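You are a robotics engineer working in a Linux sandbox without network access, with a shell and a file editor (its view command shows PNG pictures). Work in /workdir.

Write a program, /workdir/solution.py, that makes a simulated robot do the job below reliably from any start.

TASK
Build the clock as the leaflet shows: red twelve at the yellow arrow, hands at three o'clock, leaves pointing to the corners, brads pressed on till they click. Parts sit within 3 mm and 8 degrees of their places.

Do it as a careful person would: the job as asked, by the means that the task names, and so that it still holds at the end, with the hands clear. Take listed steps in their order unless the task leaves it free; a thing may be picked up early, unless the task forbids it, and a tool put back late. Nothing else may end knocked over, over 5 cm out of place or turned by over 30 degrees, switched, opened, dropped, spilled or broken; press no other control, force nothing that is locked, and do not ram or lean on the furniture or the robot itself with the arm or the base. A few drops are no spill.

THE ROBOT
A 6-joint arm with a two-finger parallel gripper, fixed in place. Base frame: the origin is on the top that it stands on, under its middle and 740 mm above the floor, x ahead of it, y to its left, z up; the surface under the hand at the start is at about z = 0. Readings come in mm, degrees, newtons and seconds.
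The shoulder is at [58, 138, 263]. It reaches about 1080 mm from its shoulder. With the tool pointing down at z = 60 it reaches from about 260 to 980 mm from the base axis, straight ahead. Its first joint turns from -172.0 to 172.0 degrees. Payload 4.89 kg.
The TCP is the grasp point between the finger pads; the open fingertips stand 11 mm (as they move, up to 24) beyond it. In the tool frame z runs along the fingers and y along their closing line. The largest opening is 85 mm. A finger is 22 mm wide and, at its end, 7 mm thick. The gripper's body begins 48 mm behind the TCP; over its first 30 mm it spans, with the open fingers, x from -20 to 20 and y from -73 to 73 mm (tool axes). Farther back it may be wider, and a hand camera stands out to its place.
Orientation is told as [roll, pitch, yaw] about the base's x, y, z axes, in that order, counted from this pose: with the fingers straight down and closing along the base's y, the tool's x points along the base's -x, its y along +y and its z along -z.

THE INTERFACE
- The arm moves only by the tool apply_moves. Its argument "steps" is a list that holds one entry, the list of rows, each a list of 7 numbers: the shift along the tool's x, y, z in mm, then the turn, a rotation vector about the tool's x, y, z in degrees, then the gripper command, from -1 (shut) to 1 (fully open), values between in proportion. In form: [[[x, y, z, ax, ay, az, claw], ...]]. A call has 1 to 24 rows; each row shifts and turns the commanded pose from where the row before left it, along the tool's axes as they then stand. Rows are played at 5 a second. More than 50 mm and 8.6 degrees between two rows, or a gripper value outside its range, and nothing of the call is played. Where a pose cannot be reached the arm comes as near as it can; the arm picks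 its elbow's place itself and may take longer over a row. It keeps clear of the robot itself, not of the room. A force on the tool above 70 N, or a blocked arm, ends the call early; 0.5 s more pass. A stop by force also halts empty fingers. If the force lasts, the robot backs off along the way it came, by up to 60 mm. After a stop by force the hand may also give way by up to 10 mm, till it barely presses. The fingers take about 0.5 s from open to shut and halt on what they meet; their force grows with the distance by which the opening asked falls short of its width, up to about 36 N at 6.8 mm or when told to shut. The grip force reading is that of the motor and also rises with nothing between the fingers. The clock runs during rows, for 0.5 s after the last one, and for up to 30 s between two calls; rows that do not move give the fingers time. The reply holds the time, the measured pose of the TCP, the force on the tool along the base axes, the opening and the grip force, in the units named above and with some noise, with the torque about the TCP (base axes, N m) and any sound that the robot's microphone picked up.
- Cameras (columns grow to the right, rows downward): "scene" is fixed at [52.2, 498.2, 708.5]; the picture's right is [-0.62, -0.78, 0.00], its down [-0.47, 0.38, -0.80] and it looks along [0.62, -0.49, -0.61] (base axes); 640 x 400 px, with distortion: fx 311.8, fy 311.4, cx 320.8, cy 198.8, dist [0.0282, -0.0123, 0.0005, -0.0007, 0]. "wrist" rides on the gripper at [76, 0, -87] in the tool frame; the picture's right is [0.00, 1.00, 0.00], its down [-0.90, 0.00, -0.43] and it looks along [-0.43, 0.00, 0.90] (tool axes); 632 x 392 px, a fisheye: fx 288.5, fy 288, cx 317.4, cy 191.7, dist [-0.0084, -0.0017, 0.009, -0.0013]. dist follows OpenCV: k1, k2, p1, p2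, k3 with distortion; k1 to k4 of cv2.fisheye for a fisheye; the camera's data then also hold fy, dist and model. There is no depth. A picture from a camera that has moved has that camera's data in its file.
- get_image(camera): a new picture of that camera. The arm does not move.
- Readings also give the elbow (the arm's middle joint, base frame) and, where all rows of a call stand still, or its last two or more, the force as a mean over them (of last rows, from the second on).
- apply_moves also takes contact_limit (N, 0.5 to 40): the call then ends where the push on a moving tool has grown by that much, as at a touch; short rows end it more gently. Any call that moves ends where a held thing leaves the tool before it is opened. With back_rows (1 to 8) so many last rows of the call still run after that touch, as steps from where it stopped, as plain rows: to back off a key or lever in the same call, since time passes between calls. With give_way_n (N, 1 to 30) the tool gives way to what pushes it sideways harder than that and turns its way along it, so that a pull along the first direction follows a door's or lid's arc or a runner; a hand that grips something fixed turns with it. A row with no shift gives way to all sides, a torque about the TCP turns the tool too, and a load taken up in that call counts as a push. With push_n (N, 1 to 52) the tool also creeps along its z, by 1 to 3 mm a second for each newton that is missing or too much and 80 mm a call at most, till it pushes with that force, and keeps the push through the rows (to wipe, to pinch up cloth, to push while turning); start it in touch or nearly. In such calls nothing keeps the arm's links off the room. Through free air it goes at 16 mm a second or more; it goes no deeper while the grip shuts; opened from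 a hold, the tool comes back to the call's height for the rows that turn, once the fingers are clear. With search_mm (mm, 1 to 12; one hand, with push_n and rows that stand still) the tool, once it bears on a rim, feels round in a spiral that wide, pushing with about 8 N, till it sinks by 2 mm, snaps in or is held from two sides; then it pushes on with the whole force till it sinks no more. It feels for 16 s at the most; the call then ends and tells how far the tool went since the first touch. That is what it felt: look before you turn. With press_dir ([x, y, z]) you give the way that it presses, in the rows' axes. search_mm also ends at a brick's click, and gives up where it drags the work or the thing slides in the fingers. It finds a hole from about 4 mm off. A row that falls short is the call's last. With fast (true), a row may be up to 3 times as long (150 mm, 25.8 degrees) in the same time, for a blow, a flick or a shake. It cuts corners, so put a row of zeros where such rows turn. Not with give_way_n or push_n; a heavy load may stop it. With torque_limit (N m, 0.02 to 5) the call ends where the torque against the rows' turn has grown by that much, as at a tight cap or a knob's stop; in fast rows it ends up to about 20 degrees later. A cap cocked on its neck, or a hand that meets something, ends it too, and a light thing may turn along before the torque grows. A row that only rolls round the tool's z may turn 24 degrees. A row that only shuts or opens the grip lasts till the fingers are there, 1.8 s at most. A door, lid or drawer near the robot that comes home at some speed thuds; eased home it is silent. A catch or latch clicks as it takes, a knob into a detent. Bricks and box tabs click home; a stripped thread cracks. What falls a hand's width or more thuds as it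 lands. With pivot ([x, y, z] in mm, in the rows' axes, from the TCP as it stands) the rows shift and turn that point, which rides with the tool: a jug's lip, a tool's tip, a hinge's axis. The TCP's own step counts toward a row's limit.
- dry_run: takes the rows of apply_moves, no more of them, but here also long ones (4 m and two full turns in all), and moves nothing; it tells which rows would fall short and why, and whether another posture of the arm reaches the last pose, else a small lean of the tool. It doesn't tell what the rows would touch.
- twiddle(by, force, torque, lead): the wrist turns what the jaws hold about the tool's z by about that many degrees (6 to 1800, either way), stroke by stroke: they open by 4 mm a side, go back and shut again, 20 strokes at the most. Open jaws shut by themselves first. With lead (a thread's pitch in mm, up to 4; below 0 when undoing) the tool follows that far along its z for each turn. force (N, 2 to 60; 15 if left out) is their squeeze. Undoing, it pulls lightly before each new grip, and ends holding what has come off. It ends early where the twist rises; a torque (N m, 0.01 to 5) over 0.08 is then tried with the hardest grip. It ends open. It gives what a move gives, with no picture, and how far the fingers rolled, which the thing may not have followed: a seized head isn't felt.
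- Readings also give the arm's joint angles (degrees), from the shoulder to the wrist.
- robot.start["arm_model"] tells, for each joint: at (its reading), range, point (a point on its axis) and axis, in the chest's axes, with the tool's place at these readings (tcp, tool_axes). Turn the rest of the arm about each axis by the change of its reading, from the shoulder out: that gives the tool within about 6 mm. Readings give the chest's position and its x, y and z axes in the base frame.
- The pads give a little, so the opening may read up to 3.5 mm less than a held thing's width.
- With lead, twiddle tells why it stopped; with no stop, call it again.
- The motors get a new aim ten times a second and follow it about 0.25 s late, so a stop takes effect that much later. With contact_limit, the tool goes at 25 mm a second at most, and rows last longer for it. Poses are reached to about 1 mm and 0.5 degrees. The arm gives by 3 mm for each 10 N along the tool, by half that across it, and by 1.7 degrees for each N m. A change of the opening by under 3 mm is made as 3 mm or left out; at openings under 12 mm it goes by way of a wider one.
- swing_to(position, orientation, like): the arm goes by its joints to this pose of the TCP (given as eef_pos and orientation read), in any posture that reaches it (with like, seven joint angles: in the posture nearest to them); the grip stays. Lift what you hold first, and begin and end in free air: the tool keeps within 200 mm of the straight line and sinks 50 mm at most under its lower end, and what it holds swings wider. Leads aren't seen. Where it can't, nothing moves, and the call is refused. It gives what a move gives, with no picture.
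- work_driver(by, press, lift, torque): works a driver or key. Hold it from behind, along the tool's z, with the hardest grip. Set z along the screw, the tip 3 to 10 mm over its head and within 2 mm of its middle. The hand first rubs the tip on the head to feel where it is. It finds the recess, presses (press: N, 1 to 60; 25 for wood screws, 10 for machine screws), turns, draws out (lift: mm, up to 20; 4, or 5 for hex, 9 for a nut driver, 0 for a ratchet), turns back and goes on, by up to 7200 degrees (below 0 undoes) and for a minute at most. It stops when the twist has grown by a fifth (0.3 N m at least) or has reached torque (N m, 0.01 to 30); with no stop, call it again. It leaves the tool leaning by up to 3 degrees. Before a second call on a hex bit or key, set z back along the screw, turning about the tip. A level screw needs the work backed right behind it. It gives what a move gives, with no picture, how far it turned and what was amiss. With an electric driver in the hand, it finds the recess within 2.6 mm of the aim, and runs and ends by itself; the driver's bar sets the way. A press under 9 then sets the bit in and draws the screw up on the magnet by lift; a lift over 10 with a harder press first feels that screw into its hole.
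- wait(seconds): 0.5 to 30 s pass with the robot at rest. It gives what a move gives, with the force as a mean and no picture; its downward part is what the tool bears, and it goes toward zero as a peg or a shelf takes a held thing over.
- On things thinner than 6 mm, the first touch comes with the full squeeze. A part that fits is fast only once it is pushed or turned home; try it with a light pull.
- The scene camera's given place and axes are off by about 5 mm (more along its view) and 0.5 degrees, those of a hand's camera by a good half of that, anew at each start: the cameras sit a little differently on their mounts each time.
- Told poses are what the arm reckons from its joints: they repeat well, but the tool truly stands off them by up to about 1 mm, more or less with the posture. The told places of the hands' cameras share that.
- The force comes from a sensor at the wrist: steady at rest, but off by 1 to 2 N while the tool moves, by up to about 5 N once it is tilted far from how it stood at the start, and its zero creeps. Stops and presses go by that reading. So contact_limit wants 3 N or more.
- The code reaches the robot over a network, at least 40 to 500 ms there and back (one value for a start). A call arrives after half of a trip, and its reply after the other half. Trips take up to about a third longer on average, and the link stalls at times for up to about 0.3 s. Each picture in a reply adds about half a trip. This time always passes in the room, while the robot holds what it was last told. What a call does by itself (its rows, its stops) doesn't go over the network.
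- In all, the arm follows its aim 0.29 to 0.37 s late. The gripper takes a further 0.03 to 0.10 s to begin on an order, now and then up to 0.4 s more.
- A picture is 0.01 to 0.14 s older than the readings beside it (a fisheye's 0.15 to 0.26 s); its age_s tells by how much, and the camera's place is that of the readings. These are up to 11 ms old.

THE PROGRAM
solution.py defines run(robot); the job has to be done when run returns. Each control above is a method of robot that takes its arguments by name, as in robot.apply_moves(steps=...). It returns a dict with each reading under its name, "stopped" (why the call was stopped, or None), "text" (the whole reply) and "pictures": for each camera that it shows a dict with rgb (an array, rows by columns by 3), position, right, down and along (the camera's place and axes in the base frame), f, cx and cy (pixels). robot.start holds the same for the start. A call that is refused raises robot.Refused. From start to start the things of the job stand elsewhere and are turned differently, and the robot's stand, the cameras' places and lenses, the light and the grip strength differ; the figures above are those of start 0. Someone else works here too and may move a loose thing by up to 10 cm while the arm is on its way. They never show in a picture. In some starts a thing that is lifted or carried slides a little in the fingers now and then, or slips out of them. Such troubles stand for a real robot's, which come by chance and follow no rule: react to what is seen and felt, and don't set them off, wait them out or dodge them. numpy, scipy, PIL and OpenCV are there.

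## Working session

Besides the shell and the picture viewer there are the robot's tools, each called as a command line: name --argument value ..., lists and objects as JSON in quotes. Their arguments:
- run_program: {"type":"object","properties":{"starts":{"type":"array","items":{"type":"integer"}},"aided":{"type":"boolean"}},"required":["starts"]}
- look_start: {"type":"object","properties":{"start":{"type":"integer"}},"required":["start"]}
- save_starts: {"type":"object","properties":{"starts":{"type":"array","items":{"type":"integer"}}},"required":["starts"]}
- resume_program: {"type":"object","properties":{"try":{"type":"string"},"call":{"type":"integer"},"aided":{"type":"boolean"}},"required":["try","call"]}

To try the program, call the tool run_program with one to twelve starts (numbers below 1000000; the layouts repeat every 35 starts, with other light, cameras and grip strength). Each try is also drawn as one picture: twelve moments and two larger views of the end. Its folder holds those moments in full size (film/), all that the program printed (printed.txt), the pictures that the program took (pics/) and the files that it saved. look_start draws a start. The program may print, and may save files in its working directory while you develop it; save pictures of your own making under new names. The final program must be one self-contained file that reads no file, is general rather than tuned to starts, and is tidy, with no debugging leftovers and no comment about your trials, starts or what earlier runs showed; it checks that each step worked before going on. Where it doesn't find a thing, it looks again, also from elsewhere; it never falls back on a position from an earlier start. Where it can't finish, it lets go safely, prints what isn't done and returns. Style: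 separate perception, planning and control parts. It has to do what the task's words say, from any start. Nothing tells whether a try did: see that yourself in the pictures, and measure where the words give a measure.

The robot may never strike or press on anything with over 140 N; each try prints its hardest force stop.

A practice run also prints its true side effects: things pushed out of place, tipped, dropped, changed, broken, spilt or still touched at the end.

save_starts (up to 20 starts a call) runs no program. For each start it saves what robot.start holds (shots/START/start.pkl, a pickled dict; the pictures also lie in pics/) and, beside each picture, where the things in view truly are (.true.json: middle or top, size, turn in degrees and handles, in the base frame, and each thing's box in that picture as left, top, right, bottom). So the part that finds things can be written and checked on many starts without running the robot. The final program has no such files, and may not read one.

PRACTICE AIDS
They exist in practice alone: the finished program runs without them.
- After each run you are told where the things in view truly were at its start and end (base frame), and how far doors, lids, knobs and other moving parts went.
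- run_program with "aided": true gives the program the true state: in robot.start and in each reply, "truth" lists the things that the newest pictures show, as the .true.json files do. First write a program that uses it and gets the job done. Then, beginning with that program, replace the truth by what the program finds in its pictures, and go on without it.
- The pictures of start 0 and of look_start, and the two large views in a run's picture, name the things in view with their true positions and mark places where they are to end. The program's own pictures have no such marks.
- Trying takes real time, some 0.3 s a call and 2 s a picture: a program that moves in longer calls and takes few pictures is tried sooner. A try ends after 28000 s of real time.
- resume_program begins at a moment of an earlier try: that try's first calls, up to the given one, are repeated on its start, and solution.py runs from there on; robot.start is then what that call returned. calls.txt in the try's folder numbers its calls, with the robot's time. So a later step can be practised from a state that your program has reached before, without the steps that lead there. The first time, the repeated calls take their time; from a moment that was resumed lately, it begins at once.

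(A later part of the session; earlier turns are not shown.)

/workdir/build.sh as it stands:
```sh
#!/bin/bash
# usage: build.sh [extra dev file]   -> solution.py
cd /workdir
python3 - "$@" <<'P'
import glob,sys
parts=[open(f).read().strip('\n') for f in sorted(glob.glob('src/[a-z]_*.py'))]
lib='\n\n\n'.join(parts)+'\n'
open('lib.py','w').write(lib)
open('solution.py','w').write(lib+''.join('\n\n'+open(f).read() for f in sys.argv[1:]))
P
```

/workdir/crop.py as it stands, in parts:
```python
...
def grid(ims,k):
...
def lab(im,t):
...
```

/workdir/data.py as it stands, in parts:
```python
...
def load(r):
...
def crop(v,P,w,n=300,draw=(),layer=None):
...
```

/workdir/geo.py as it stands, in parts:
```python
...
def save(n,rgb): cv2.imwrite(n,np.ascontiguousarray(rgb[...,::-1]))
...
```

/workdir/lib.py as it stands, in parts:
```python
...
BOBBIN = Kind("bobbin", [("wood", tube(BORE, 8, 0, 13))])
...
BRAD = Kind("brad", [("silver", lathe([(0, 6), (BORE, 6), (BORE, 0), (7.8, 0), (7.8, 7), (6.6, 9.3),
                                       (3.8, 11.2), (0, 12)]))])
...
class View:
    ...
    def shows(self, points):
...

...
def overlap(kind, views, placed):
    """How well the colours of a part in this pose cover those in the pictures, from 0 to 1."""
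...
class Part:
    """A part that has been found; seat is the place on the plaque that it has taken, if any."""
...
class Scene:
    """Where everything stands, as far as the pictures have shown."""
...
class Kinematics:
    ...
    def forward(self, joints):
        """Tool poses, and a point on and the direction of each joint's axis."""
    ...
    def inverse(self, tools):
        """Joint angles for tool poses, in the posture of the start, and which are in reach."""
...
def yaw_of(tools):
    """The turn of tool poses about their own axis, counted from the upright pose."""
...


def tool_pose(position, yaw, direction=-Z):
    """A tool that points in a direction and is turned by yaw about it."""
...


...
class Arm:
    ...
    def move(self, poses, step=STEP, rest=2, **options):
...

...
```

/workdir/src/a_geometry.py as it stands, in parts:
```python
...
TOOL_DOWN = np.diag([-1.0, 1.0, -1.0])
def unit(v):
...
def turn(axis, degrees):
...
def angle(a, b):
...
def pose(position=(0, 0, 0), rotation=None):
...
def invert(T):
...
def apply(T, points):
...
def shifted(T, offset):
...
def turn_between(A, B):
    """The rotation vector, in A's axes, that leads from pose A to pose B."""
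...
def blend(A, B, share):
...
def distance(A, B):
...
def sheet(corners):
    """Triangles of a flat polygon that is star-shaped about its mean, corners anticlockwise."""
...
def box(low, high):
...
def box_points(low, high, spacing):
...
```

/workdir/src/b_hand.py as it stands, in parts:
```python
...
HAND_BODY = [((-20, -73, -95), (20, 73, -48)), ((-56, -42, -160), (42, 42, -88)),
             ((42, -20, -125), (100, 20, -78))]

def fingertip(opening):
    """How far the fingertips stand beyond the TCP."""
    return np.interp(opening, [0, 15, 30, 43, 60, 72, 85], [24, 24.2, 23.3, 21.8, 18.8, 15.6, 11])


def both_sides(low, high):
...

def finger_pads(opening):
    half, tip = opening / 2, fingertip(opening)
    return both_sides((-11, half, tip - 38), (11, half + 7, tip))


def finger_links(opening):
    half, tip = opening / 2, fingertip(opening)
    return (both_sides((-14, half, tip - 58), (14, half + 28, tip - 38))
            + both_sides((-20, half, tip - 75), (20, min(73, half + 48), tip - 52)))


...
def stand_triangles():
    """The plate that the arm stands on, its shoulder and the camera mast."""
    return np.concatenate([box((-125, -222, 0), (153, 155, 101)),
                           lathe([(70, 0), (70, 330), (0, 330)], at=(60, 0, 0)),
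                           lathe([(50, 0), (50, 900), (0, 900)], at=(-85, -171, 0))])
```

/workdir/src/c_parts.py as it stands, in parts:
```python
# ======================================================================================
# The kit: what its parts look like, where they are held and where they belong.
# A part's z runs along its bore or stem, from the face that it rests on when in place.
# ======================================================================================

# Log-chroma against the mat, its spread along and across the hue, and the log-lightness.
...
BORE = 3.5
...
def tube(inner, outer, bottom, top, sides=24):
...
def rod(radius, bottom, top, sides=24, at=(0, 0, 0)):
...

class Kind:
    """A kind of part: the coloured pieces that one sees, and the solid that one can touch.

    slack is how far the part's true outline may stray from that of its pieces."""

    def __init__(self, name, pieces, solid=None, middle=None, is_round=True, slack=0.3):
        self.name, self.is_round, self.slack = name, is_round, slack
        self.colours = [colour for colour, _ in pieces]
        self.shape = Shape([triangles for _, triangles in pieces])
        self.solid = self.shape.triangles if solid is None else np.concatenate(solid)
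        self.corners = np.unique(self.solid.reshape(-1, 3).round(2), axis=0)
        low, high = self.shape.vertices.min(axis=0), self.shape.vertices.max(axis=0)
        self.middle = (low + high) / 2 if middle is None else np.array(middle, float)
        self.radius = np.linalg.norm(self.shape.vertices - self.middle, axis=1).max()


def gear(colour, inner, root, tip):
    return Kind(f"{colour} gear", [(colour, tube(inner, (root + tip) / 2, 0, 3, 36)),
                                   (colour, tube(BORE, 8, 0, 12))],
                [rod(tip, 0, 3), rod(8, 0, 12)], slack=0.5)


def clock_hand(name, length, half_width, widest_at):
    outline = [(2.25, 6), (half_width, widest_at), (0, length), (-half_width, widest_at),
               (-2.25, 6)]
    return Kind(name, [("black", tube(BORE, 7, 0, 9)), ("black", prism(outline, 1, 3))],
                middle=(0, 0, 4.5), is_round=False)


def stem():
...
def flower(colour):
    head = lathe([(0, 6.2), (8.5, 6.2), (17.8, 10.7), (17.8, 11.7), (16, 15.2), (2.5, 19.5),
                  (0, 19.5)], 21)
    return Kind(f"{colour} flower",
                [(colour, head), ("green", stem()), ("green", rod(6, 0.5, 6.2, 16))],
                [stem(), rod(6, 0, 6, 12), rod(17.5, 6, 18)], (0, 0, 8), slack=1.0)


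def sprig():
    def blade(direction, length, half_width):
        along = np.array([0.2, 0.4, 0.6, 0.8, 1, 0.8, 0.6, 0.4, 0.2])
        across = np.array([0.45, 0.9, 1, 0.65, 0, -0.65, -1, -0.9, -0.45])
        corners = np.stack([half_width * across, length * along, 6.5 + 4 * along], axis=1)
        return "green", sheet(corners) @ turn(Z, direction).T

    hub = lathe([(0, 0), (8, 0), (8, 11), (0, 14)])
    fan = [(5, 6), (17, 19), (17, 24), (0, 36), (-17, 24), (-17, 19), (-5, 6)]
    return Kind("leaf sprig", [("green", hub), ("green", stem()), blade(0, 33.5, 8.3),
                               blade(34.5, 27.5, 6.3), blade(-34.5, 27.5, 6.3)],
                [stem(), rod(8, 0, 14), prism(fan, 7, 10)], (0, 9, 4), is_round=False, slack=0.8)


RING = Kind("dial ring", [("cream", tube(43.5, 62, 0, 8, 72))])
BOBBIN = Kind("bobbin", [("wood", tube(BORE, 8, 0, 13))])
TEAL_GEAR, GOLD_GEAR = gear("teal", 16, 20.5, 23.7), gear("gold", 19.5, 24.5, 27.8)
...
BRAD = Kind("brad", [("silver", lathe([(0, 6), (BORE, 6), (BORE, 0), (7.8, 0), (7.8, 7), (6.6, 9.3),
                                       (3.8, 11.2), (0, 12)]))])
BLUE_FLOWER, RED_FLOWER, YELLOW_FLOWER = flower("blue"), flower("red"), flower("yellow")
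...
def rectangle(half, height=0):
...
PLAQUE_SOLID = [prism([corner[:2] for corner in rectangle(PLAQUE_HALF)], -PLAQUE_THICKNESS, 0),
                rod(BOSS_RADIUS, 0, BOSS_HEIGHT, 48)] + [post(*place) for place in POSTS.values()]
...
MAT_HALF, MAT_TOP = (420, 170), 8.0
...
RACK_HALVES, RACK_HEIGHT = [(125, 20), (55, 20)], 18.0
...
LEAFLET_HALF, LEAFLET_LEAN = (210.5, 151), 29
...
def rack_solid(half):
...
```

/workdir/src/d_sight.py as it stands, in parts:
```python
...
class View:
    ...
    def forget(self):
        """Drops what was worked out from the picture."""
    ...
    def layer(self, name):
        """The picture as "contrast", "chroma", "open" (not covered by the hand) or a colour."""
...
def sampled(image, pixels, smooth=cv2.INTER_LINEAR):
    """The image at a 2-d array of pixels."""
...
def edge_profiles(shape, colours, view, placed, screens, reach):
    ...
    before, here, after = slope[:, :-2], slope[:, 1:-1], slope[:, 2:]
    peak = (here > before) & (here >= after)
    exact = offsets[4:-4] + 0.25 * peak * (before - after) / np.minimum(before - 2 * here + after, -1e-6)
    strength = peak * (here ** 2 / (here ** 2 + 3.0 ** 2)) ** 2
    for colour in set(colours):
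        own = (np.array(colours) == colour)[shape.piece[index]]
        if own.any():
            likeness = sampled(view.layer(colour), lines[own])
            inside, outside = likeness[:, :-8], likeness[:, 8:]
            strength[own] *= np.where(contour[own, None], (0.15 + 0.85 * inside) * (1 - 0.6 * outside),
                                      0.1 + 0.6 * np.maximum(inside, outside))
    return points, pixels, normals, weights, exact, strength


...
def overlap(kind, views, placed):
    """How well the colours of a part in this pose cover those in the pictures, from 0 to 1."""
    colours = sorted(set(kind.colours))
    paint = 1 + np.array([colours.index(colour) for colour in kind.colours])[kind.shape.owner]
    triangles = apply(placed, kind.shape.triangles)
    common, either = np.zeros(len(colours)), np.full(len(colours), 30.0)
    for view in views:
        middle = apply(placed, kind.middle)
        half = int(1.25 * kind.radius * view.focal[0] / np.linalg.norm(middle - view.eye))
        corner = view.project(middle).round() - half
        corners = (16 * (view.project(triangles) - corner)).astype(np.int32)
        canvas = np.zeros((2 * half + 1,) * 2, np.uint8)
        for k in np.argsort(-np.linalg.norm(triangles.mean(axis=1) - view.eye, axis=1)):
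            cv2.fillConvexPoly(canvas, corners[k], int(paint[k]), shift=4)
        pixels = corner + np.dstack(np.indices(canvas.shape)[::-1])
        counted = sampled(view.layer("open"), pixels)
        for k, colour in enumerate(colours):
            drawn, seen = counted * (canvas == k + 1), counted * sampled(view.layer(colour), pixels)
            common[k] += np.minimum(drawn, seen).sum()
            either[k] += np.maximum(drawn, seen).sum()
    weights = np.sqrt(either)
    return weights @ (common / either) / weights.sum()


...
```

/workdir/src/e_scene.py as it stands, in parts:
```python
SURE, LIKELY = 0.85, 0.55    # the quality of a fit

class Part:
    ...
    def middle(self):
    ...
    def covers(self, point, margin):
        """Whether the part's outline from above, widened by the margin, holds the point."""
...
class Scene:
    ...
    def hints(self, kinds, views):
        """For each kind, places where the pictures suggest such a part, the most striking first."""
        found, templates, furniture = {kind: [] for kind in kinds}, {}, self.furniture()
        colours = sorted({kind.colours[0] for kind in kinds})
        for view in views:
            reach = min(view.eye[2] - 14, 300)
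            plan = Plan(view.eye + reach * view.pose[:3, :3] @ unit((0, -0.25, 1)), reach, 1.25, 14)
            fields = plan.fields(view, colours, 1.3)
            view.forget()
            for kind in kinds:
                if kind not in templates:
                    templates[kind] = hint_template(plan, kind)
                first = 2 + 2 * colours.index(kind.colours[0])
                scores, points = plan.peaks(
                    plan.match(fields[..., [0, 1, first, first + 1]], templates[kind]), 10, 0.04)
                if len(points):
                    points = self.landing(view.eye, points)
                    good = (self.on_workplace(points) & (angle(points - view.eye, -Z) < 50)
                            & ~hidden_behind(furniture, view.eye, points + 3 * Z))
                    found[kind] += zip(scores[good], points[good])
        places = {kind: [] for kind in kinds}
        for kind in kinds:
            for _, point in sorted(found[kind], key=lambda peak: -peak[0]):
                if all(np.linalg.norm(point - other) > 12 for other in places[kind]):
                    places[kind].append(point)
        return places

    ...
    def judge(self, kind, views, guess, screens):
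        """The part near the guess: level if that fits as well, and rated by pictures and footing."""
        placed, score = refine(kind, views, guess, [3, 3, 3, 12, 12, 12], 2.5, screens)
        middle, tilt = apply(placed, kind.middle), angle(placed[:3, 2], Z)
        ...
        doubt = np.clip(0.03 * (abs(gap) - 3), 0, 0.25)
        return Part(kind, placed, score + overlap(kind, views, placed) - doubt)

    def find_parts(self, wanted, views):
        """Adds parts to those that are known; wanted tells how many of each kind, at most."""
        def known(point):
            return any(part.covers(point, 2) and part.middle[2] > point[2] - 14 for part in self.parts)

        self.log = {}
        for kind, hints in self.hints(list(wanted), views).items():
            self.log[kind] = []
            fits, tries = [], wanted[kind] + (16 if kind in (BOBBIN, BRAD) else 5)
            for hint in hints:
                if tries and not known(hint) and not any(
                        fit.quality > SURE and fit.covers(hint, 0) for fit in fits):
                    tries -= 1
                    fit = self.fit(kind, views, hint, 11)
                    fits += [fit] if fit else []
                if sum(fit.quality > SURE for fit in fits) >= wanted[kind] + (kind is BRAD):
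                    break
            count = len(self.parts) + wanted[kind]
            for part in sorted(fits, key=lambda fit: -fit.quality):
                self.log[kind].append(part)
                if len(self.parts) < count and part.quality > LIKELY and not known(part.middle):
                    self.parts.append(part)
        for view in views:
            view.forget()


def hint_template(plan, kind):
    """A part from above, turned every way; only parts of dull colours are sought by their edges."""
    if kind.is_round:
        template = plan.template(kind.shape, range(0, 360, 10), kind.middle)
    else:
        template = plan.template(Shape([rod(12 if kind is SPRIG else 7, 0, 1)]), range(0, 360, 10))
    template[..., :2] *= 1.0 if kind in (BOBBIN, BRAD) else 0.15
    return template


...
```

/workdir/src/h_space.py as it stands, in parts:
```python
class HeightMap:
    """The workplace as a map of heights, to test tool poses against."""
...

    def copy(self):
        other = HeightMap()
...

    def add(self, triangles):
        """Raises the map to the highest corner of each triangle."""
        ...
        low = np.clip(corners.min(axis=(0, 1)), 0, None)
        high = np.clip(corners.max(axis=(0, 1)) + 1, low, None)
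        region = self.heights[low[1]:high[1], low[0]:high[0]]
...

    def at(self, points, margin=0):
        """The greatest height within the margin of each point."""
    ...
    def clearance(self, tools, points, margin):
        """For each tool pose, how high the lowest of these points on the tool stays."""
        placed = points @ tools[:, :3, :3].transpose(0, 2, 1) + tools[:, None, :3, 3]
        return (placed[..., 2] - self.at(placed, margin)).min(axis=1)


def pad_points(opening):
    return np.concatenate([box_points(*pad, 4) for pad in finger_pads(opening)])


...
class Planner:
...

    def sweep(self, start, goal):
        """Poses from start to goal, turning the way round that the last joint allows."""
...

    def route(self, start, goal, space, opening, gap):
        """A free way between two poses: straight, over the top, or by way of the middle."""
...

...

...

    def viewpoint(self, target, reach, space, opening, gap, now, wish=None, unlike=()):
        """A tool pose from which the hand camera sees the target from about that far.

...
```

View /workdir/v/a.png

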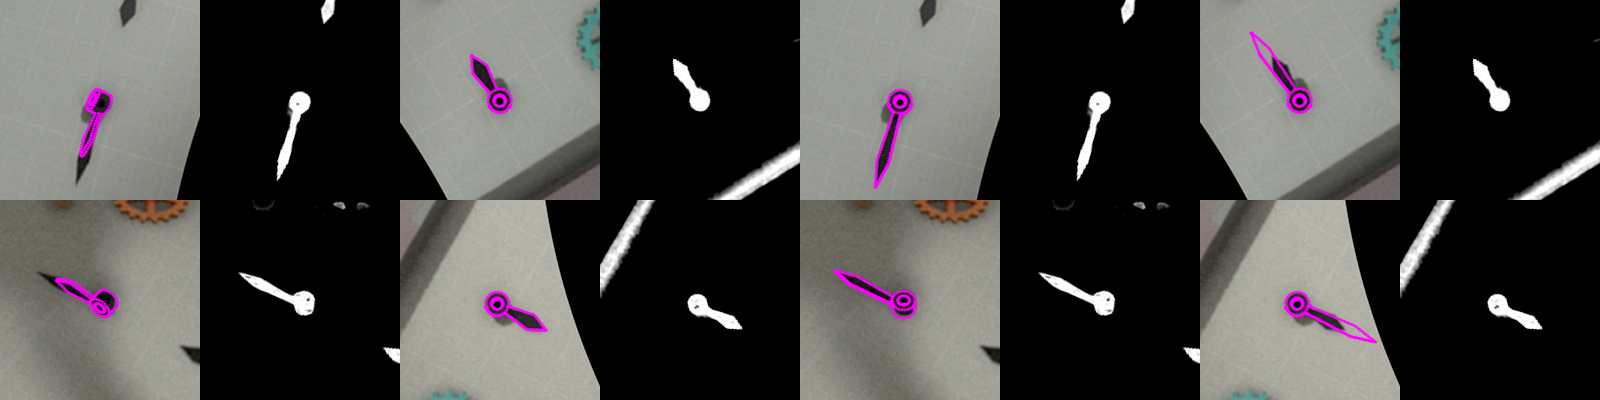

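```bash
cd /workdir && python3 - <<'E'
p='/workdir/src/e_scene.py'; s=open(p).read()
a=s.index('    def find_parts('); b=s.index('def hint_template')
s=s[:a]+'''    def find_parts(self, wanted, views):
        """Adds parts to those that are known; wanted tells how many of each kind, at most."""
        self.log = {}
        for kind, hints in self.hints(list(wanted), views).items():
            fits, tries = [], wanted[kind] + (16 if kind in (BOBBIN, BRAD) else 5)
            for hint in hints:
                sure = best_apart([fit for fit in fits if fit.quality > SURE], self.parts)
                if not tries or len(sure) >= wanted[kind]:
                    break
                if not claimed(hint, self.parts + sure):
                    tries -= 1
                    fits += filter(None, [self.fit(kind, views, hint, 11)])
            self.log[kind] = sorted(fits, key=lambda fit: -fit.quality)
            likely = [fit for fit in fits if fit.quality > LIKELY]
            self.parts += best_apart(likely, self.parts)[:wanted[kind]]
        for view in views:
            view.forget()


def claimed(point, parts):
    """Whether the point lies in or under one of the parts."""
    return any(part.covers(point, 1) and part.middle[2] > point[2] - 14 for part in parts)


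def best_apart(fits, known):
    """The fits, best first, without those that lie in a better one or in a known part."""
    chosen = []
    for fit in sorted(fits, key=lambda fit: -fit.quality):
        if not claimed(fit.middle, known + chosen):
            chosen.append(fit)
    return chosen


'''+s[b:]
s=s.replace("SURE, LIKELY = 0.85, 0.55","SURE, LIKELY = 0.9, 0.6")
open(p,'w').write(s)
p='/workdir/src/d_sight.py'; s=open(p).read()
s=s.replace('''        counted = sampled(view.layer("open"), pixels)
''','''        near = ndimage.distance_transform_edt(canvas == 0) < 8 * half / kind.radius
        counted = near * sampled(view.layer("open"), pixels)
''').replace("half = int(1.25 * kind.radius *","half = int(1.35 * kind.radius *")
open(p,'w').write(s)
E
./build.sh; export OMP_NUM_THREADS=1 OPENBLAS_NUM_THREADS=1; (/usr/bin/time -f %MkB python3 t_survey.py 0 3 4 7 > v/o1.txt 2>&1 &  python3 t_survey.py 1 5 6 9 > v/o2.txt 2>&1; wait); cat v/o1.txt v/o2.txt | grep -v racks
```

```text
bash: line 161: /usr/bin/time: No such file or directory
007_start10 True True [0.   0.01] True [ 0.01  0.   -0.04]
   dial r 1.30+*0(0/0) |   orange 0.97+*1(11/13) |   gold g 1.07+*1(0/0) |   teal g 1.21+*1(0/0) |   blue f 1.34+*6(0/0) |   red fl 1.44+*5(0/0) 0.94+*5(64/65) |   yellow 1.10+*6(178/180) |   leaf s 1.37+*5(0/0) 0.96+*6(87/90) |   white  1.17+*0(0/0) |   minute 1.27+ |   hour h 1.27+*14(0/0) |   bobbin 1.38+*0(0/0) 0.87+ 0.82 |   brad 1.17+(0) 1.17+(69) 1.12+(28) 1.10+(34) 1.05+(38) |35 s
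009_start69 True True [-0.    0.01] True [ 0.03 -0.02 -0.03]
   dial r 1.37+*2(0/0) |   orange 1.08+*1(0/0) |   gold g 1.04+*1(0/0) |   teal g 1.16+*1(0/2) |   blue f 1.37+*6(0/0) |   red fl 1.49+*6(0/0) 1.02+*6(71/66) |   yellow 1.34+*7(0/0) |   leaf s 1.36+ 0.98+ |   white  0.98+*1(16/14) |   minute 1.28+ |   hour h 1.18+*14(0/1) |   bobbin 1.27+*1(0/0) 1.22+*1(0/0) |   brad 1.18+(33) 1.13+(38) 1.12+(39) 1.10+(43) 1.06+(45) |35 s
009_start46 True True [-0.    0.01] True [ 0.06 -0.02 -0.04]
   dial r 1.51+*1(0/0) |   orange 1.06+*1(0/0) |   gold g 1.06+*1(0/0) |   teal g 1.17+*2(0/0) |   blue f 1.36+*6(0/0) |   red fl 1.45+*6(0/0) 1.05+*6(53/55) |   yellow 0.89+*6(53/55) 0.89*6(53/55) |   leaf s 1.39+*6(0/0) 1.35+*6(0/0) |   white  1.10+*1(17/14) |   minute 1.14+ |   hour h 1.23+*12(0/0) |   bobbin 1.45+*1(0/0) 1.34+*1(0/0) |   brad 1.08+(0) 1.07+(0) 1.03+(0) 1.02+(0) 0.93+(38) 0.14 |39 s
009_start64 True True [-0.01  0.  ] True [-0.03 -0.01 -0.04]
   dial r 1.34+*0(0/0) |   orange 1.04+*1(0/0) |   gold g 0.61+ 0.54 |   teal g 1.17+*1(0/0) |   blue f 1.39+*6(0/0) |   red fl 1.48+*7(0/0) 1.29+*5(178/180) |   yellow 0.39 0.35 |   leaf s 1.35+*6(0/0) 1.33+*6(37/38) |   white  1.21+*1(0/0) |   minute 0.50 0.49 |   hour h 0.47 0.47 |   bobbin 0.89+ 0.72+ 0.69 |   brad 1.14+(36) 1.07+(61) 1.07+(37) 1.06+(0) 1.05+(55) 0.20 |73 s
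```

```bash
cd /workdir && cat >> data.py <<'E'
def scene(r):
    V,M,T,P=load(r); S=Scene(); S.camera=V['cal'][0].camera
    S.plaque,S.mat,S.leaflet,S.racks,pp=pickle.load(open(f'runs/{r}/scene.pkl','rb'))
    KK={k.name:k for k in globals().values() if isinstance(k,Kind)}
    S.parts=[Part(KK[n],p,q) for n,p,q in pp]; return V,M,T,S
def nearest(vs,h,n=3): return sorted([v for v in vs if v.shows(h)[0]],key=lambda v:np.linalg.norm(v.eye-h))[:n]
E
cat > t.py <<'E'
from data import *
ims=[]
for r in ['007_start10','009_start56']:
    V,M,T,S=scene(r); S.parts=[p for p in S.parts if p.kind not in (BOBBIN,BRAD)]
    H=[h for h in S.hints([BOBBIN],V['survey'])[BOBBIN] if not claimed(h,S.parts)]
    for h in H[:12]:
        p=S.fit(BOBBIN,V['survey'],h,11)
        if p and p.quality>.4: vs=nearest(V['survey'],h); ims+=[lab(crop(vs[0],h,50,160),'%.2f %.2f'%(p.quality,overlap(BOBBIN,vs,p.pose))),crop(vs[0],h,50,160,[(BOBBIN,p.pose)])]
        else: print(p and round(p.quality,2),end=' ')
    print([t['centre'] for t in T if 'bobbin' in t['name']],[h.round() for h in H[:12]])
save('v/a.png',grid(ims,8))
E
python3 t.py
```

```text
-0.03 0.0 -0.03 -0.04 -0.06 -0.06 -0.11 -0.05 -0.06 [[777.0, -343.0, 15.0], [718.0, -507.0, 7.0]] [array([ 776., -344.,   17.]), array([ 334., -202.,   37.]), array([ 345., -345.,   37.]), array([ 334., -353.,   37.]), array([ 385., -209.,   37.]), array([ 385., -338.,   37.]), array([ 355., -300.,   37.]), array([ 355., -248.,   37.]), array([ 346., -202.,   37.]), array([ 719., -508.,    9.]), array([ 398., -346.,   37.]), array([ 227., -482.,    9.])]
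-0.03 -0.03 -0.07 -0.02 0.07 -0.13 0.06 [[670.0, 233.0, 15.0], [872.0, 153.0, 7.0]] [array([668., 234.,  17.]), array([342., -84.,  37.]), array([ 368., -119.,   37.]), array([304.,  10.,  37.]), array([395., -82.,  37.]), array([266., -18.,  37.]), array([305., -48.,  37.]), array([873., 153.,   9.]), array([570., 226.,  17.]), array([ 189., -268.,   35.]), array([ 247., -352.,   35.]), array([ 287., -304.,   35.])]
```

View /workdir/v/a.png

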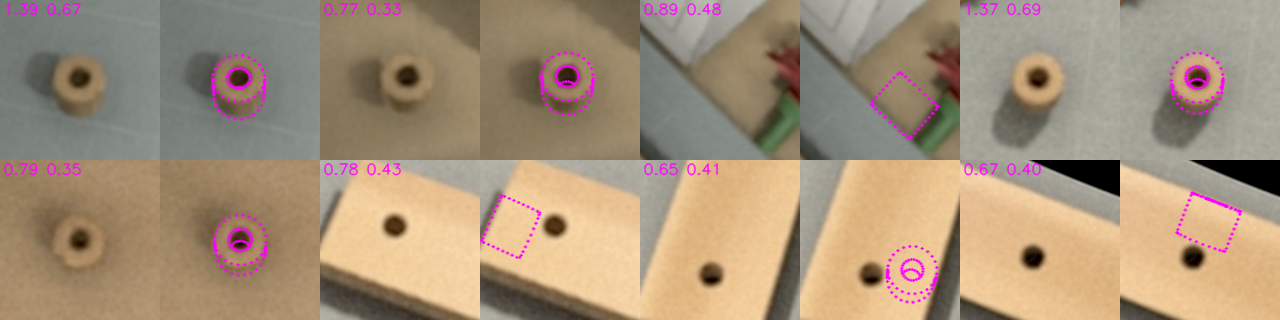

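```bash
cd /workdir && python3 - <<'E'
p='/workdir/src/d_sight.py'; s=open(p).read()
s=s.replace("inside, outside = likeness[:, :-8], likeness[:, 8:]","inside, outside = likeness[:, :-8], likeness[:, 8:] * (colour != \"wood\")")
open(p,'w').write(s)
p='/workdir/src/e_scene.py'; s=open(p).read()
s=s.replace("        return Part(kind, placed, score + overlap(kind, views, placed) - doubt)","""        # Wood on the wooden table shows by its edges alone.
        colour = 2.5 * score - 1.2 if kind is BOBBIN else overlap(kind, views, placed)
        return Part(kind, placed, score + colour - doubt)""")
s=s.replace("                    found[kind] += zip(scores[good], points[good])","""                    if not kind.has_stem:
                        scores = np.where(points[:, 2] > MAT_TOP + 12, 0.5, 1) * scores
                    found[kind] += zip(scores[good], points[good])""")
open(p,'w').write(s)
p='/workdir/src/c_parts.py'; s=open(p).read()
s=s.replace("        low, high = self.shape.vertices.min","        self.has_stem = self.corners[:, 2].min() < -1\n        low, high = self.shape.vertices.min")
open(p,'w').write(s)
E
./build.sh; cat > t.py <<'E'
from data import *
ims=[]
for r in ['007_start10','009_start56','007_start5','008_start0','009_start69','009_start64']:
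    V,M,T,S=scene(r); S.parts=[p for p in S.parts if p.kind not in (BOBBIN,BRAD)]
    vv=V['survey']+V.get('c7',[])+V.get('c8',[])+V.get('c9',[]) if r[-2:]=='64' else V['survey']
    H=[h for h in S.hints([BOBBIN],vv)[BOBBIN] if not claimed(h,S.parts)]
    tr=[t for t in T if 'bobbin' in t['name']]
    for h in H[:14]:
        p=S.fit(BOBBIN,vv,h,11)
        print(p and '%.2f'%p.quality+''.join('*(%d/%d z%d)'%(p.tilt,t['tilt'],t['centre'][2]) for t in tr if np.linalg.norm(p.middle-t['centre'])<5),end=' ')
    print()
E
python3 t.py
```

```text
1.32*(0/0 z15) 0.95*(0/0 z7) 0.32 -0.85 -0.81 -0.98 -0.81 0.34 -1.00 -1.07 -0.78 -1.12 -1.11 -1.07 
1.20*(0/0 z15) 0.86*(0/0 z7) -0.94 -0.85 -0.80 -0.95 -0.75 -1.16 -1.11 -0.95 -1.08 -0.75 -0.69 -1.11 
1.35*(0/0 z15) -0.79 -0.80 -0.84 -0.78 -0.78 -1.11 0.45*(86/90 z7) -1.13 -0.94 -1.08 -1.05 -0.81 -1.02 
1.45*(0/0 z15) 1.25*(0/0 z15) -0.42 -0.80 -0.81 -0.89 0.06 -0.78 -0.79 -1.08 -0.79 -1.05 -1.10 -1.23 
1.30*(0/0 z15) 1.05*(0/0 z15) -0.86 -0.86 0.27 0.24 0.14 -0.78 -0.84 -1.14 -0.91 -0.78 -0.97 -0.84 
1.05*(0/0 z15) -0.67 -0.81 -0.71 -1.12 -0.75 -0.65 -0.76 -0.76 -0.77 -0.76 -0.94 -0.75 -0.77 
```

```bash
cd /workdir
python3 - <<'E'
p='/workdir/src/h_space.py'; s=open(p).read()
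a=s.index('def pad_points('); b=s.index('    def sweep(')
s=s[:a]+'''def pad_points(opening, gap=0.0):
    """Points on the fingertips, all the way from this opening to one that is a gap wider a side."""
    half, tip = opening / 2, fingertip(opening)
    pads = both_sides((-11, half, tip - 38), (11, half + 7 + gap, tip))
    points = np.concatenate([box_points(*pad, 3.2) for pad in pads])
    return points[(np.abs(points[:, 0]) > 10.9) | (points[:, 2] > tip - 0.1)]


def hand_points(opening):
    return np.concatenate([box_points(*part, 16) for part in finger_links(opening) + HAND_BODY])


def placed_by(tools, points):
    return points @ tools[:, :3, :3].transpose(0, 2, 1) + tools[:, None, :3, 3]


def nearest_to_segment(points, start, end):
    """For each row, the least distance of its points from its segment."""
    along, points = (end - start)[:, None], points - start[:, None]
    share = np.clip(np.sum(points * along, axis=2) / np.sum(along * along, axis=2), 0, 1)
    return np.linalg.norm(points - share[..., None] * along, axis=2).min(axis=1)


def map_of(scene, but=None):
    """The heights of the workplace; walls are taken to stand close behind and beside the mat."""
    space = HeightMap()
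    space.add(stand_triangles())
    if scene.mat is not None:
        x, y = MAT_HALF
        space.add(apply(scene.mat, sheet(rectangle(MAT_HALF))))
        for low, high in (((-2000, y + 230), (2000, 2000)), ((-2000, -y), (-x - 200, 2000))):
            space.add(apply(scene.mat, box((*low, 0), (*high, HeightMap.TALL))))
        (width, length), lean = LEAFLET_HALF, np.radians(LEAFLET_LEAN)
        for up in np.arange(0, 2 * length, 8.0):
            space.add(apply(scene.leaflet, box(
                (-width - 2, up * np.sin(lean) - 2, 0),
                (width + 2, 2 * length * np.sin(lean) + 30, 6 + (up + 8) * np.cos(lean)))))
    if scene.plaque is not None:
        space.add(apply(scene.plaque, np.concatenate(PLAQUE_SOLID)))
    for T, half in zip(scene.racks, RACK_HALVES):
        space.add(apply(T, rack_solid(half)))
    for part in scene.parts:
        if part is not but:
            space.add(part.solid)
    return space


class Planner:
    """Chooses tool poses that the arm reaches without touching anything, and ways to them."""

    LINK_RADIUS = 62

    def __init__(self, kinematics):
        self.kinematics = kinematics

    def in_reach(self, tools, opening):
        """Which poses the arm takes without coming near itself; its joints and their places."""
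        joints, good = self.kinematics.inverse(tools)
        _, points, axes = self.kinematics.forward(joints)
        hand = placed_by(tools, hand_points(opening))
        wrist = np.stack([tools[:, :3, 3] - length * tools[:, :3, 2]
                          for length in (170, 205, 245, 280)] + [points[:, 4]], axis=1)
        elbow = points[:, 2] + 131 * axes[:, 1]
        for start, end in ((points[:, 0], points[:, 1]), (points[:, 1], elbow)):
            good &= (nearest_to_segment(hand, start, end) > 92)
            good &= (nearest_to_segment(wrist, start, end) > 142)
        near_plate = np.linalg.norm(np.maximum(np.abs(hand - STAND_PLATE.mean(axis=0))
                                               - np.ptp(STAND_PLATE, axis=0) / 2, 0), axis=2)
        return good & (near_plate.min(axis=1) > 16), joints, points

    def arm_clear(self, tools, space, opening):
        """Which poses are in reach with the hand's body and the arm's links clear; the joints."""
        good = space.clearance(tools, hand_points(opening), 10) > 4
        joints = np.tile(self.kinematics.home, (len(tools), 1))
        if good.any():
            reached, joints[good], points = self.in_reach(tools[good], opening)
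            elbow, wrist = points[:, 2], points[:, 3]
            behind = [tools[good, :3, 3] - length * tools[good, :3, 2] for length in (190, 245)]
            links = np.stack([wrist + share * (elbow - wrist) for share in (0, 0.2, 0.4)]
                             + [points[:, 4]] + behind, axis=1)
            room = links[..., 2] - space.at(links, self.LINK_RADIUS)
            good[good] = reached & (room.min(axis=1) > self.LINK_RADIUS)
        return good, joints

    def pose_clear(self, tools, space, opening, gap, load=np.zeros((0, 3))):
        """As arm_clear, with the fingertips and their load at least the gap above everything."""
        good, joints = self.arm_clear(tools, space, opening)
        return good & (space.clearance(tools, np.vstack([pad_points(opening), load]), 5) > gap), joints

'''+s[b:]
a=s.index('    def route('); b=s.index('    def viewpoint(')
s=s[:a]+'''    def route(self, start, goal, space, opening, gap, load=np.zeros((0, 3))):
        """The lowest free way between two poses: straight, over the top, or by way of the middle."""
        def lifted(T, height):
            return shifted(T, max(0, height - T[2, 3]) * Z)

        def middle(T):
            base = self.kinematics.points[0] * (1, 1, 0)
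            position = base + 400 * unit((T[:3, 3] - base) * (1, 1, 0)) + T[2, 3] * Z
            return tool_pose(position, yaw_of(T))

        ways = [[]]
        for heights in ((75, 95, 115, 140), (175, 215, 335)):
            ends = [(lifted(start, height), lifted(goal, height)) for height in heights]
            ways += [[up, down] for up, down in ends]
            for up, down in ends[1:]:
                ways += [[up, middle(up), down], [up, middle(down), down],
                         [up, middle(up), middle(down), down], [middle(up), middle(down)],
                         [middle(up), down], [up, middle(down)]]
        tips = np.vstack([pad_points(opening), load])
        least = min(gap, space.clearance(np.array([start, goal]), tips, 5).min() - 1)
        for stations in ways:
            stations = [start] + stations + [goal]
            way = np.concatenate([self.sweep(a, b) for a, b in zip(stations, stations[1:])])
            fine = np.array([blend(a, b, share) for a, b in zip([start, *way], way)
                             for share in (0.25, 0.5, 0.75, 1)])
            aside = np.minimum(*(np.linalg.norm((fine - end)[:, :2, 3], axis=1) for end in (start, goal)))
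            if (space.clearance(fine, tips, 5) < np.where(aside > 15, gap, least)).any():
                continue
            good, joints = self.arm_clear(way, space, opening)
            good |= [distance(T, start) + np.linalg.norm(turn_between(T, start)) < 12 for T in way]
            if good.all() and np.abs(np.diff(joints, axis=0))[1:].max(initial=0) < 40:
                return way
        return None

'''+s[b:]
s=s.replace('''        placed = points @ tools[:, :3, :3].transpose(0, 2, 1) + tools[:, None, :3, 3]
        return (placed[..., 2] - self.at(placed, margin)).min(axis=1)''','''        batches = (placed_by(batch, points) for batch in np.array_split(tools, len(tools) // 1000 + 1))
        return np.concatenate([(placed[..., 2] - self.at(placed, margin)).min(axis=1)
                               for placed in batches])''')
a=s.index('    def copy(self)'); b=s.index('    def add(')
s=s[:a]+s[b:]
s='''# ======================================================================================
# Planning: free space, routes and viewpoints.
# ======================================================================================

'''+s
s=s.replace('''        high = np.clip(corners.max(axis=(0, 1)) + 1, low, None)''','''        high = np.maximum(corners.max(axis=(0, 1)) + 1, low)''')
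open(p,'w').write(s)
p='/workdir/src/b_hand.py'; s=open(p).read()
s=s.replace("box((-125, -222, 0), (153, 155, 101))","box(STAND_PLATE[0] * (1, 1, 0), STAND_PLATE[1])").replace("\n\ndef fingertip","STAND_PLATE = np.array([(-112, -220, 70), (152, 152, 101)])\n\n\ndef fingertip",1)
a=s.index('def finger_pads'); b=s.index('def finger_links'); s=s[:a]+s[b:]
open(p,'w').write(s)
p='/workdir/src/c_parts.py'; s=open(p).read()
s=s.replace('''class Kind:''','''class Handle:
    """Where the jaws can take a part: along a line in z, from any of the given sides."""

    def __init__(self, width, bottom, top, sides=range(0, 360, 15), offset=0.0, awkward=0.0):
        self.width, self.bottom, self.top, self.awkward = width, bottom, top, awkward
        self.sides, self.offset = np.array(sides), offset


class Kind:''')
s=s.replace("def __init__(self, name, pieces, solid=None,","def __init__(self, name, pieces, handles, solid=None,").replace("self.name, self.is_round, self.slack = name, is_round, slack","self.name, self.handles, self.is_round, self.slack = name, handles, is_round, slack")
s=s.replace("                [rod(tip, 0, 3), rod(8","                [Handle(16, 3, 12), Handle(2 * tip, 0, 3, awkward=6)],\n                [rod(tip, 0, 3), rod(8")
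s=s.replace("                middle=(0, 0, 4.5)","                [Handle(14, 0, 9)], middle=(0, 0, 4.5)")
s=s.replace("                [stem(), rod(6, 0, 6, 12)","                [Handle(35, 6, 18)], [stem(), rod(6, 0, 6, 12)")
s=s.replace("                [stem(), rod(8, 0, 14)","                [Handle(16, 0, 14), Handle(44, 4, 13, (0, 180), -14, awkward=4)],\n                [stem(), rod(8, 0, 14)")
s=s.replace('tube(43.5, 62, 0, 8, 72))])','tube(43.5, 62, 0, 8, 72))],\n            [Handle(20, 0, 8, range(0, 360, 15), 52)])').replace("tube(BORE, 8, 0, 13))])","tube(BORE, 8, 0, 13))], [Handle(16, 0, 13)])")
s=s.replace("(3.8, 11.2), (0, 12)]))])","(3.8, 11.2), (0, 12)]))], [Handle(15.5, 0, 9)])")
s=s.replace("Handle(44, 4, 13, (0, 180), -14, awkward=4)","Handle(44, 4, 13, (0,), 14, awkward=4)")
s=s.replace('''    """Where the jaws can take a part: along a line in z, from any of the given sides."""''','''    """Where the jaws can take a part: between two heights, closing along its y turned by any of
    the sides, round a point that lies the offset along that line."""''')
open(p,'w').write(s)
E
cat > src/i_grasps.py <<'E'
# ======================================================================================
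# Planning: how to take a part so that it can be put where it belongs.
# ======================================================================================

def spins(degrees):
    return np.array([pose(rotation=turn(Z, a)) for a in degrees])


def surface_points(triangles, spacing=1.5):
    count = int(np.linalg.norm(triangles - np.roll(triangles, 1, axis=1), axis=2).max() / spacing) + 2
    a, b = np.triu_indices(count + 1)
    shares = np.stack([a, b - a, count - b], axis=1) / count
    points = (shares @ triangles).reshape(-1, 3)
    return points[np.unique((points / spacing).round(), axis=0, return_index=True)[1]]


@functools.lru_cache(None)
def grasps_of(kind):
    """Every way to hold a part: tool poses in the part's frame, their widths and their costs."""
    surface = surface_points(kind.solid)
    poses, widths, costs = [], [], []
    for handle in kind.handles:
        tip, line = fingertip(handle.width), np.arange(handle.bottom + 0.25, handle.top, 0.5)
        centre = pose((0, handle.offset, line.mean()))
        sides = spins(handle.sides)
        if handle.offset:
            sides = np.concatenate([sides, sides @ centre @ spins([180]) @ invert(centre)])
        for pitch in np.arange(-180, 180, 6.0):
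            level = centre @ pose(rotation=turn(Y, pitch) @ TOOL_DOWN)
            contact = apply(invert(level), line[:, None] * Z + handle.offset * Y)
            clear = {}
            for k, side in enumerate(sides[:1] if kind.is_round else sides):
                points = apply(invert(side @ level), surface)
                out = np.abs(points[:, 1]) - handle.width / 2
                clear[k] = points[(out > 0.7) & (out < 14)]
            for depth, aside in itertools.product(np.arange(-1.5, 12.1, 1.0), (0, -4, 4, -7.5, 7.5)):
                covered = 0.5 * np.sum((contact[:, 2] < depth - 0.3) & (np.abs(contact[:, 0] - aside) < 10))
                length = handle.top - handle.bottom
                if covered < min(3.9, 0.6 * length) or depth > length / 2 + 5:
                    continue
                cost = (handle.awkward + abs(aside) / 4 + 0.5 * max(0, min(0.85 * length, 9) - covered)
                        + 0.15 * max(0, 4 - depth))
                free = [not np.any((np.abs(points[:, 0] - aside) < 11.8) & (points[:, 2] < depth + 1.2))
                        for points in clear.values()]
                chosen = sides[np.resize(free, len(sides))]
                poses.append(chosen @ level @ pose((aside, 0, depth - tip)))
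                widths += [handle.width] * len(chosen)
                costs += [cost] * len(chosen)
    return np.concatenate(poses).astype(np.float32), np.array(widths), np.array(costs)


class Transfer:
    """A planned move of a part: the grasp in its frame, and the tool's poses at both ends."""

    def __init__(self, grasp, width, gap, take, leave, short):
        self.grasp, self.width, self.gap = grasp.astype(float), width, gap
        self.take, self.leave, self.short = take, leave, short


class GraspPlanner:
    """Searches the grasps of a part for the best one that works at both ends of its move."""

    STEEPEST = 63
    APPROACH = 32.0
    RELEASE_GAP = 3.5

    def __init__(self, planner):
        self.planner = planner

    def takes(self, part, space):
        """The grasps whose fingertips fit round the part where it lies, the best first."""
        grasps, widths, costs = grasps_of(part.kind)
        tilts = angle(grasps[:, :3, 2] @ part.pose[:3, :3].T, -Z)
        index = np.flatnonzero((tilts < self.STEEPEST)
                               & (np.abs(grasps[:, :3, 1] @ part.pose[2, :3]) < 0.5))
        tools = part.pose @ grasps[index]
        roll = np.degrees(np.arcsin(np.abs(tools[:, 2, 1])))
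        costs = costs[index] + (tilts[index] / 32) ** 2 + (roll / 12) ** 2
        gaps, extras = np.zeros(len(index)), np.zeros(len(index))
        for width in set(widths):
            todo = np.flatnonzero(widths[index] == width)
            todo = todo[space.clearance(tools[todo], pad_points(width, 2.5)[::7], 0) > 0]
            for gap, margin, above, extra in ((5.5, 3, 1.8, 0), (5.5, 2, 0.9, 0.5), (4, 1, 0.9, 1.3),
                                              (2.5, 1, 0.4, 2.5)):
                fits = space.clearance(tools[todo], pad_points(width, gap), margin) > above
                gaps[todo[fits]], extras[todo[fits]] = gap, extra
                todo = todo[~fits]
        order = np.flatnonzero(gaps)[np.argsort((costs + extras)[gaps > 0])]
        return grasps[index[order]], widths[index[order]], gaps[order], (costs + extras)[order]

    def workable(self, tools, space, opening, rise):
        """Which poses the arm can come to along the fingers, and leave straight upward."""
        good = np.ones(len(tools), bool)
        for back, up in ((0, 0), (self.APPROACH, 0), (self.APPROACH / 2, 0), (0, rise)):
            if good.any():
                there = tools[good] @ pose(-back * Z)
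                there[:, 2, 3] += up
                good[good] = self.planner.arm_clear(there, space, opening)[0]
        return good

    def transfers(self, part, space, ends, wariness=None):
        """Yields transfers, the best first.

        ends(grasps, widths) gives, for each grasp, rows of tool poses in which to let go, how far
        short of its goal the part then is, and their costs (infinite where they will not do)."""
        grasps, widths, gaps, costs = self.takes(part, space)
        if wariness is not None:
            costs = costs + wariness(part.pose @ grasps)
        if not len(grasps):
            return
        costs, leaves, shorts = self._rate_ends(grasps, widths, costs, ends)
        best = costs.min(axis=1)
        order = np.argsort(best)[:np.isfinite(best).sum()]
        for first in range(0, min(len(order), 6000), 150):
            batch = order[first:first + 150]
            opening = (widths + 2 * gaps)[batch].max()
            for k in batch[self.workable(part.pose @ grasps[batch], space, opening, 25)]:
                options = np.argsort(costs[k])[:np.isfinite(costs[k]).sum()]
                good = self.workable(leaves(k)[options], space, widths[k] + 2 * self.RELEASE_GAP, 35)
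                for option in options[good][:1]:
                    yield Transfer(grasps[k], widths[k], gaps[k], part.pose @ grasps[k],
                                   leaves(k)[option], shorts[k, option])
E
echo
```

```text
(no output)
```

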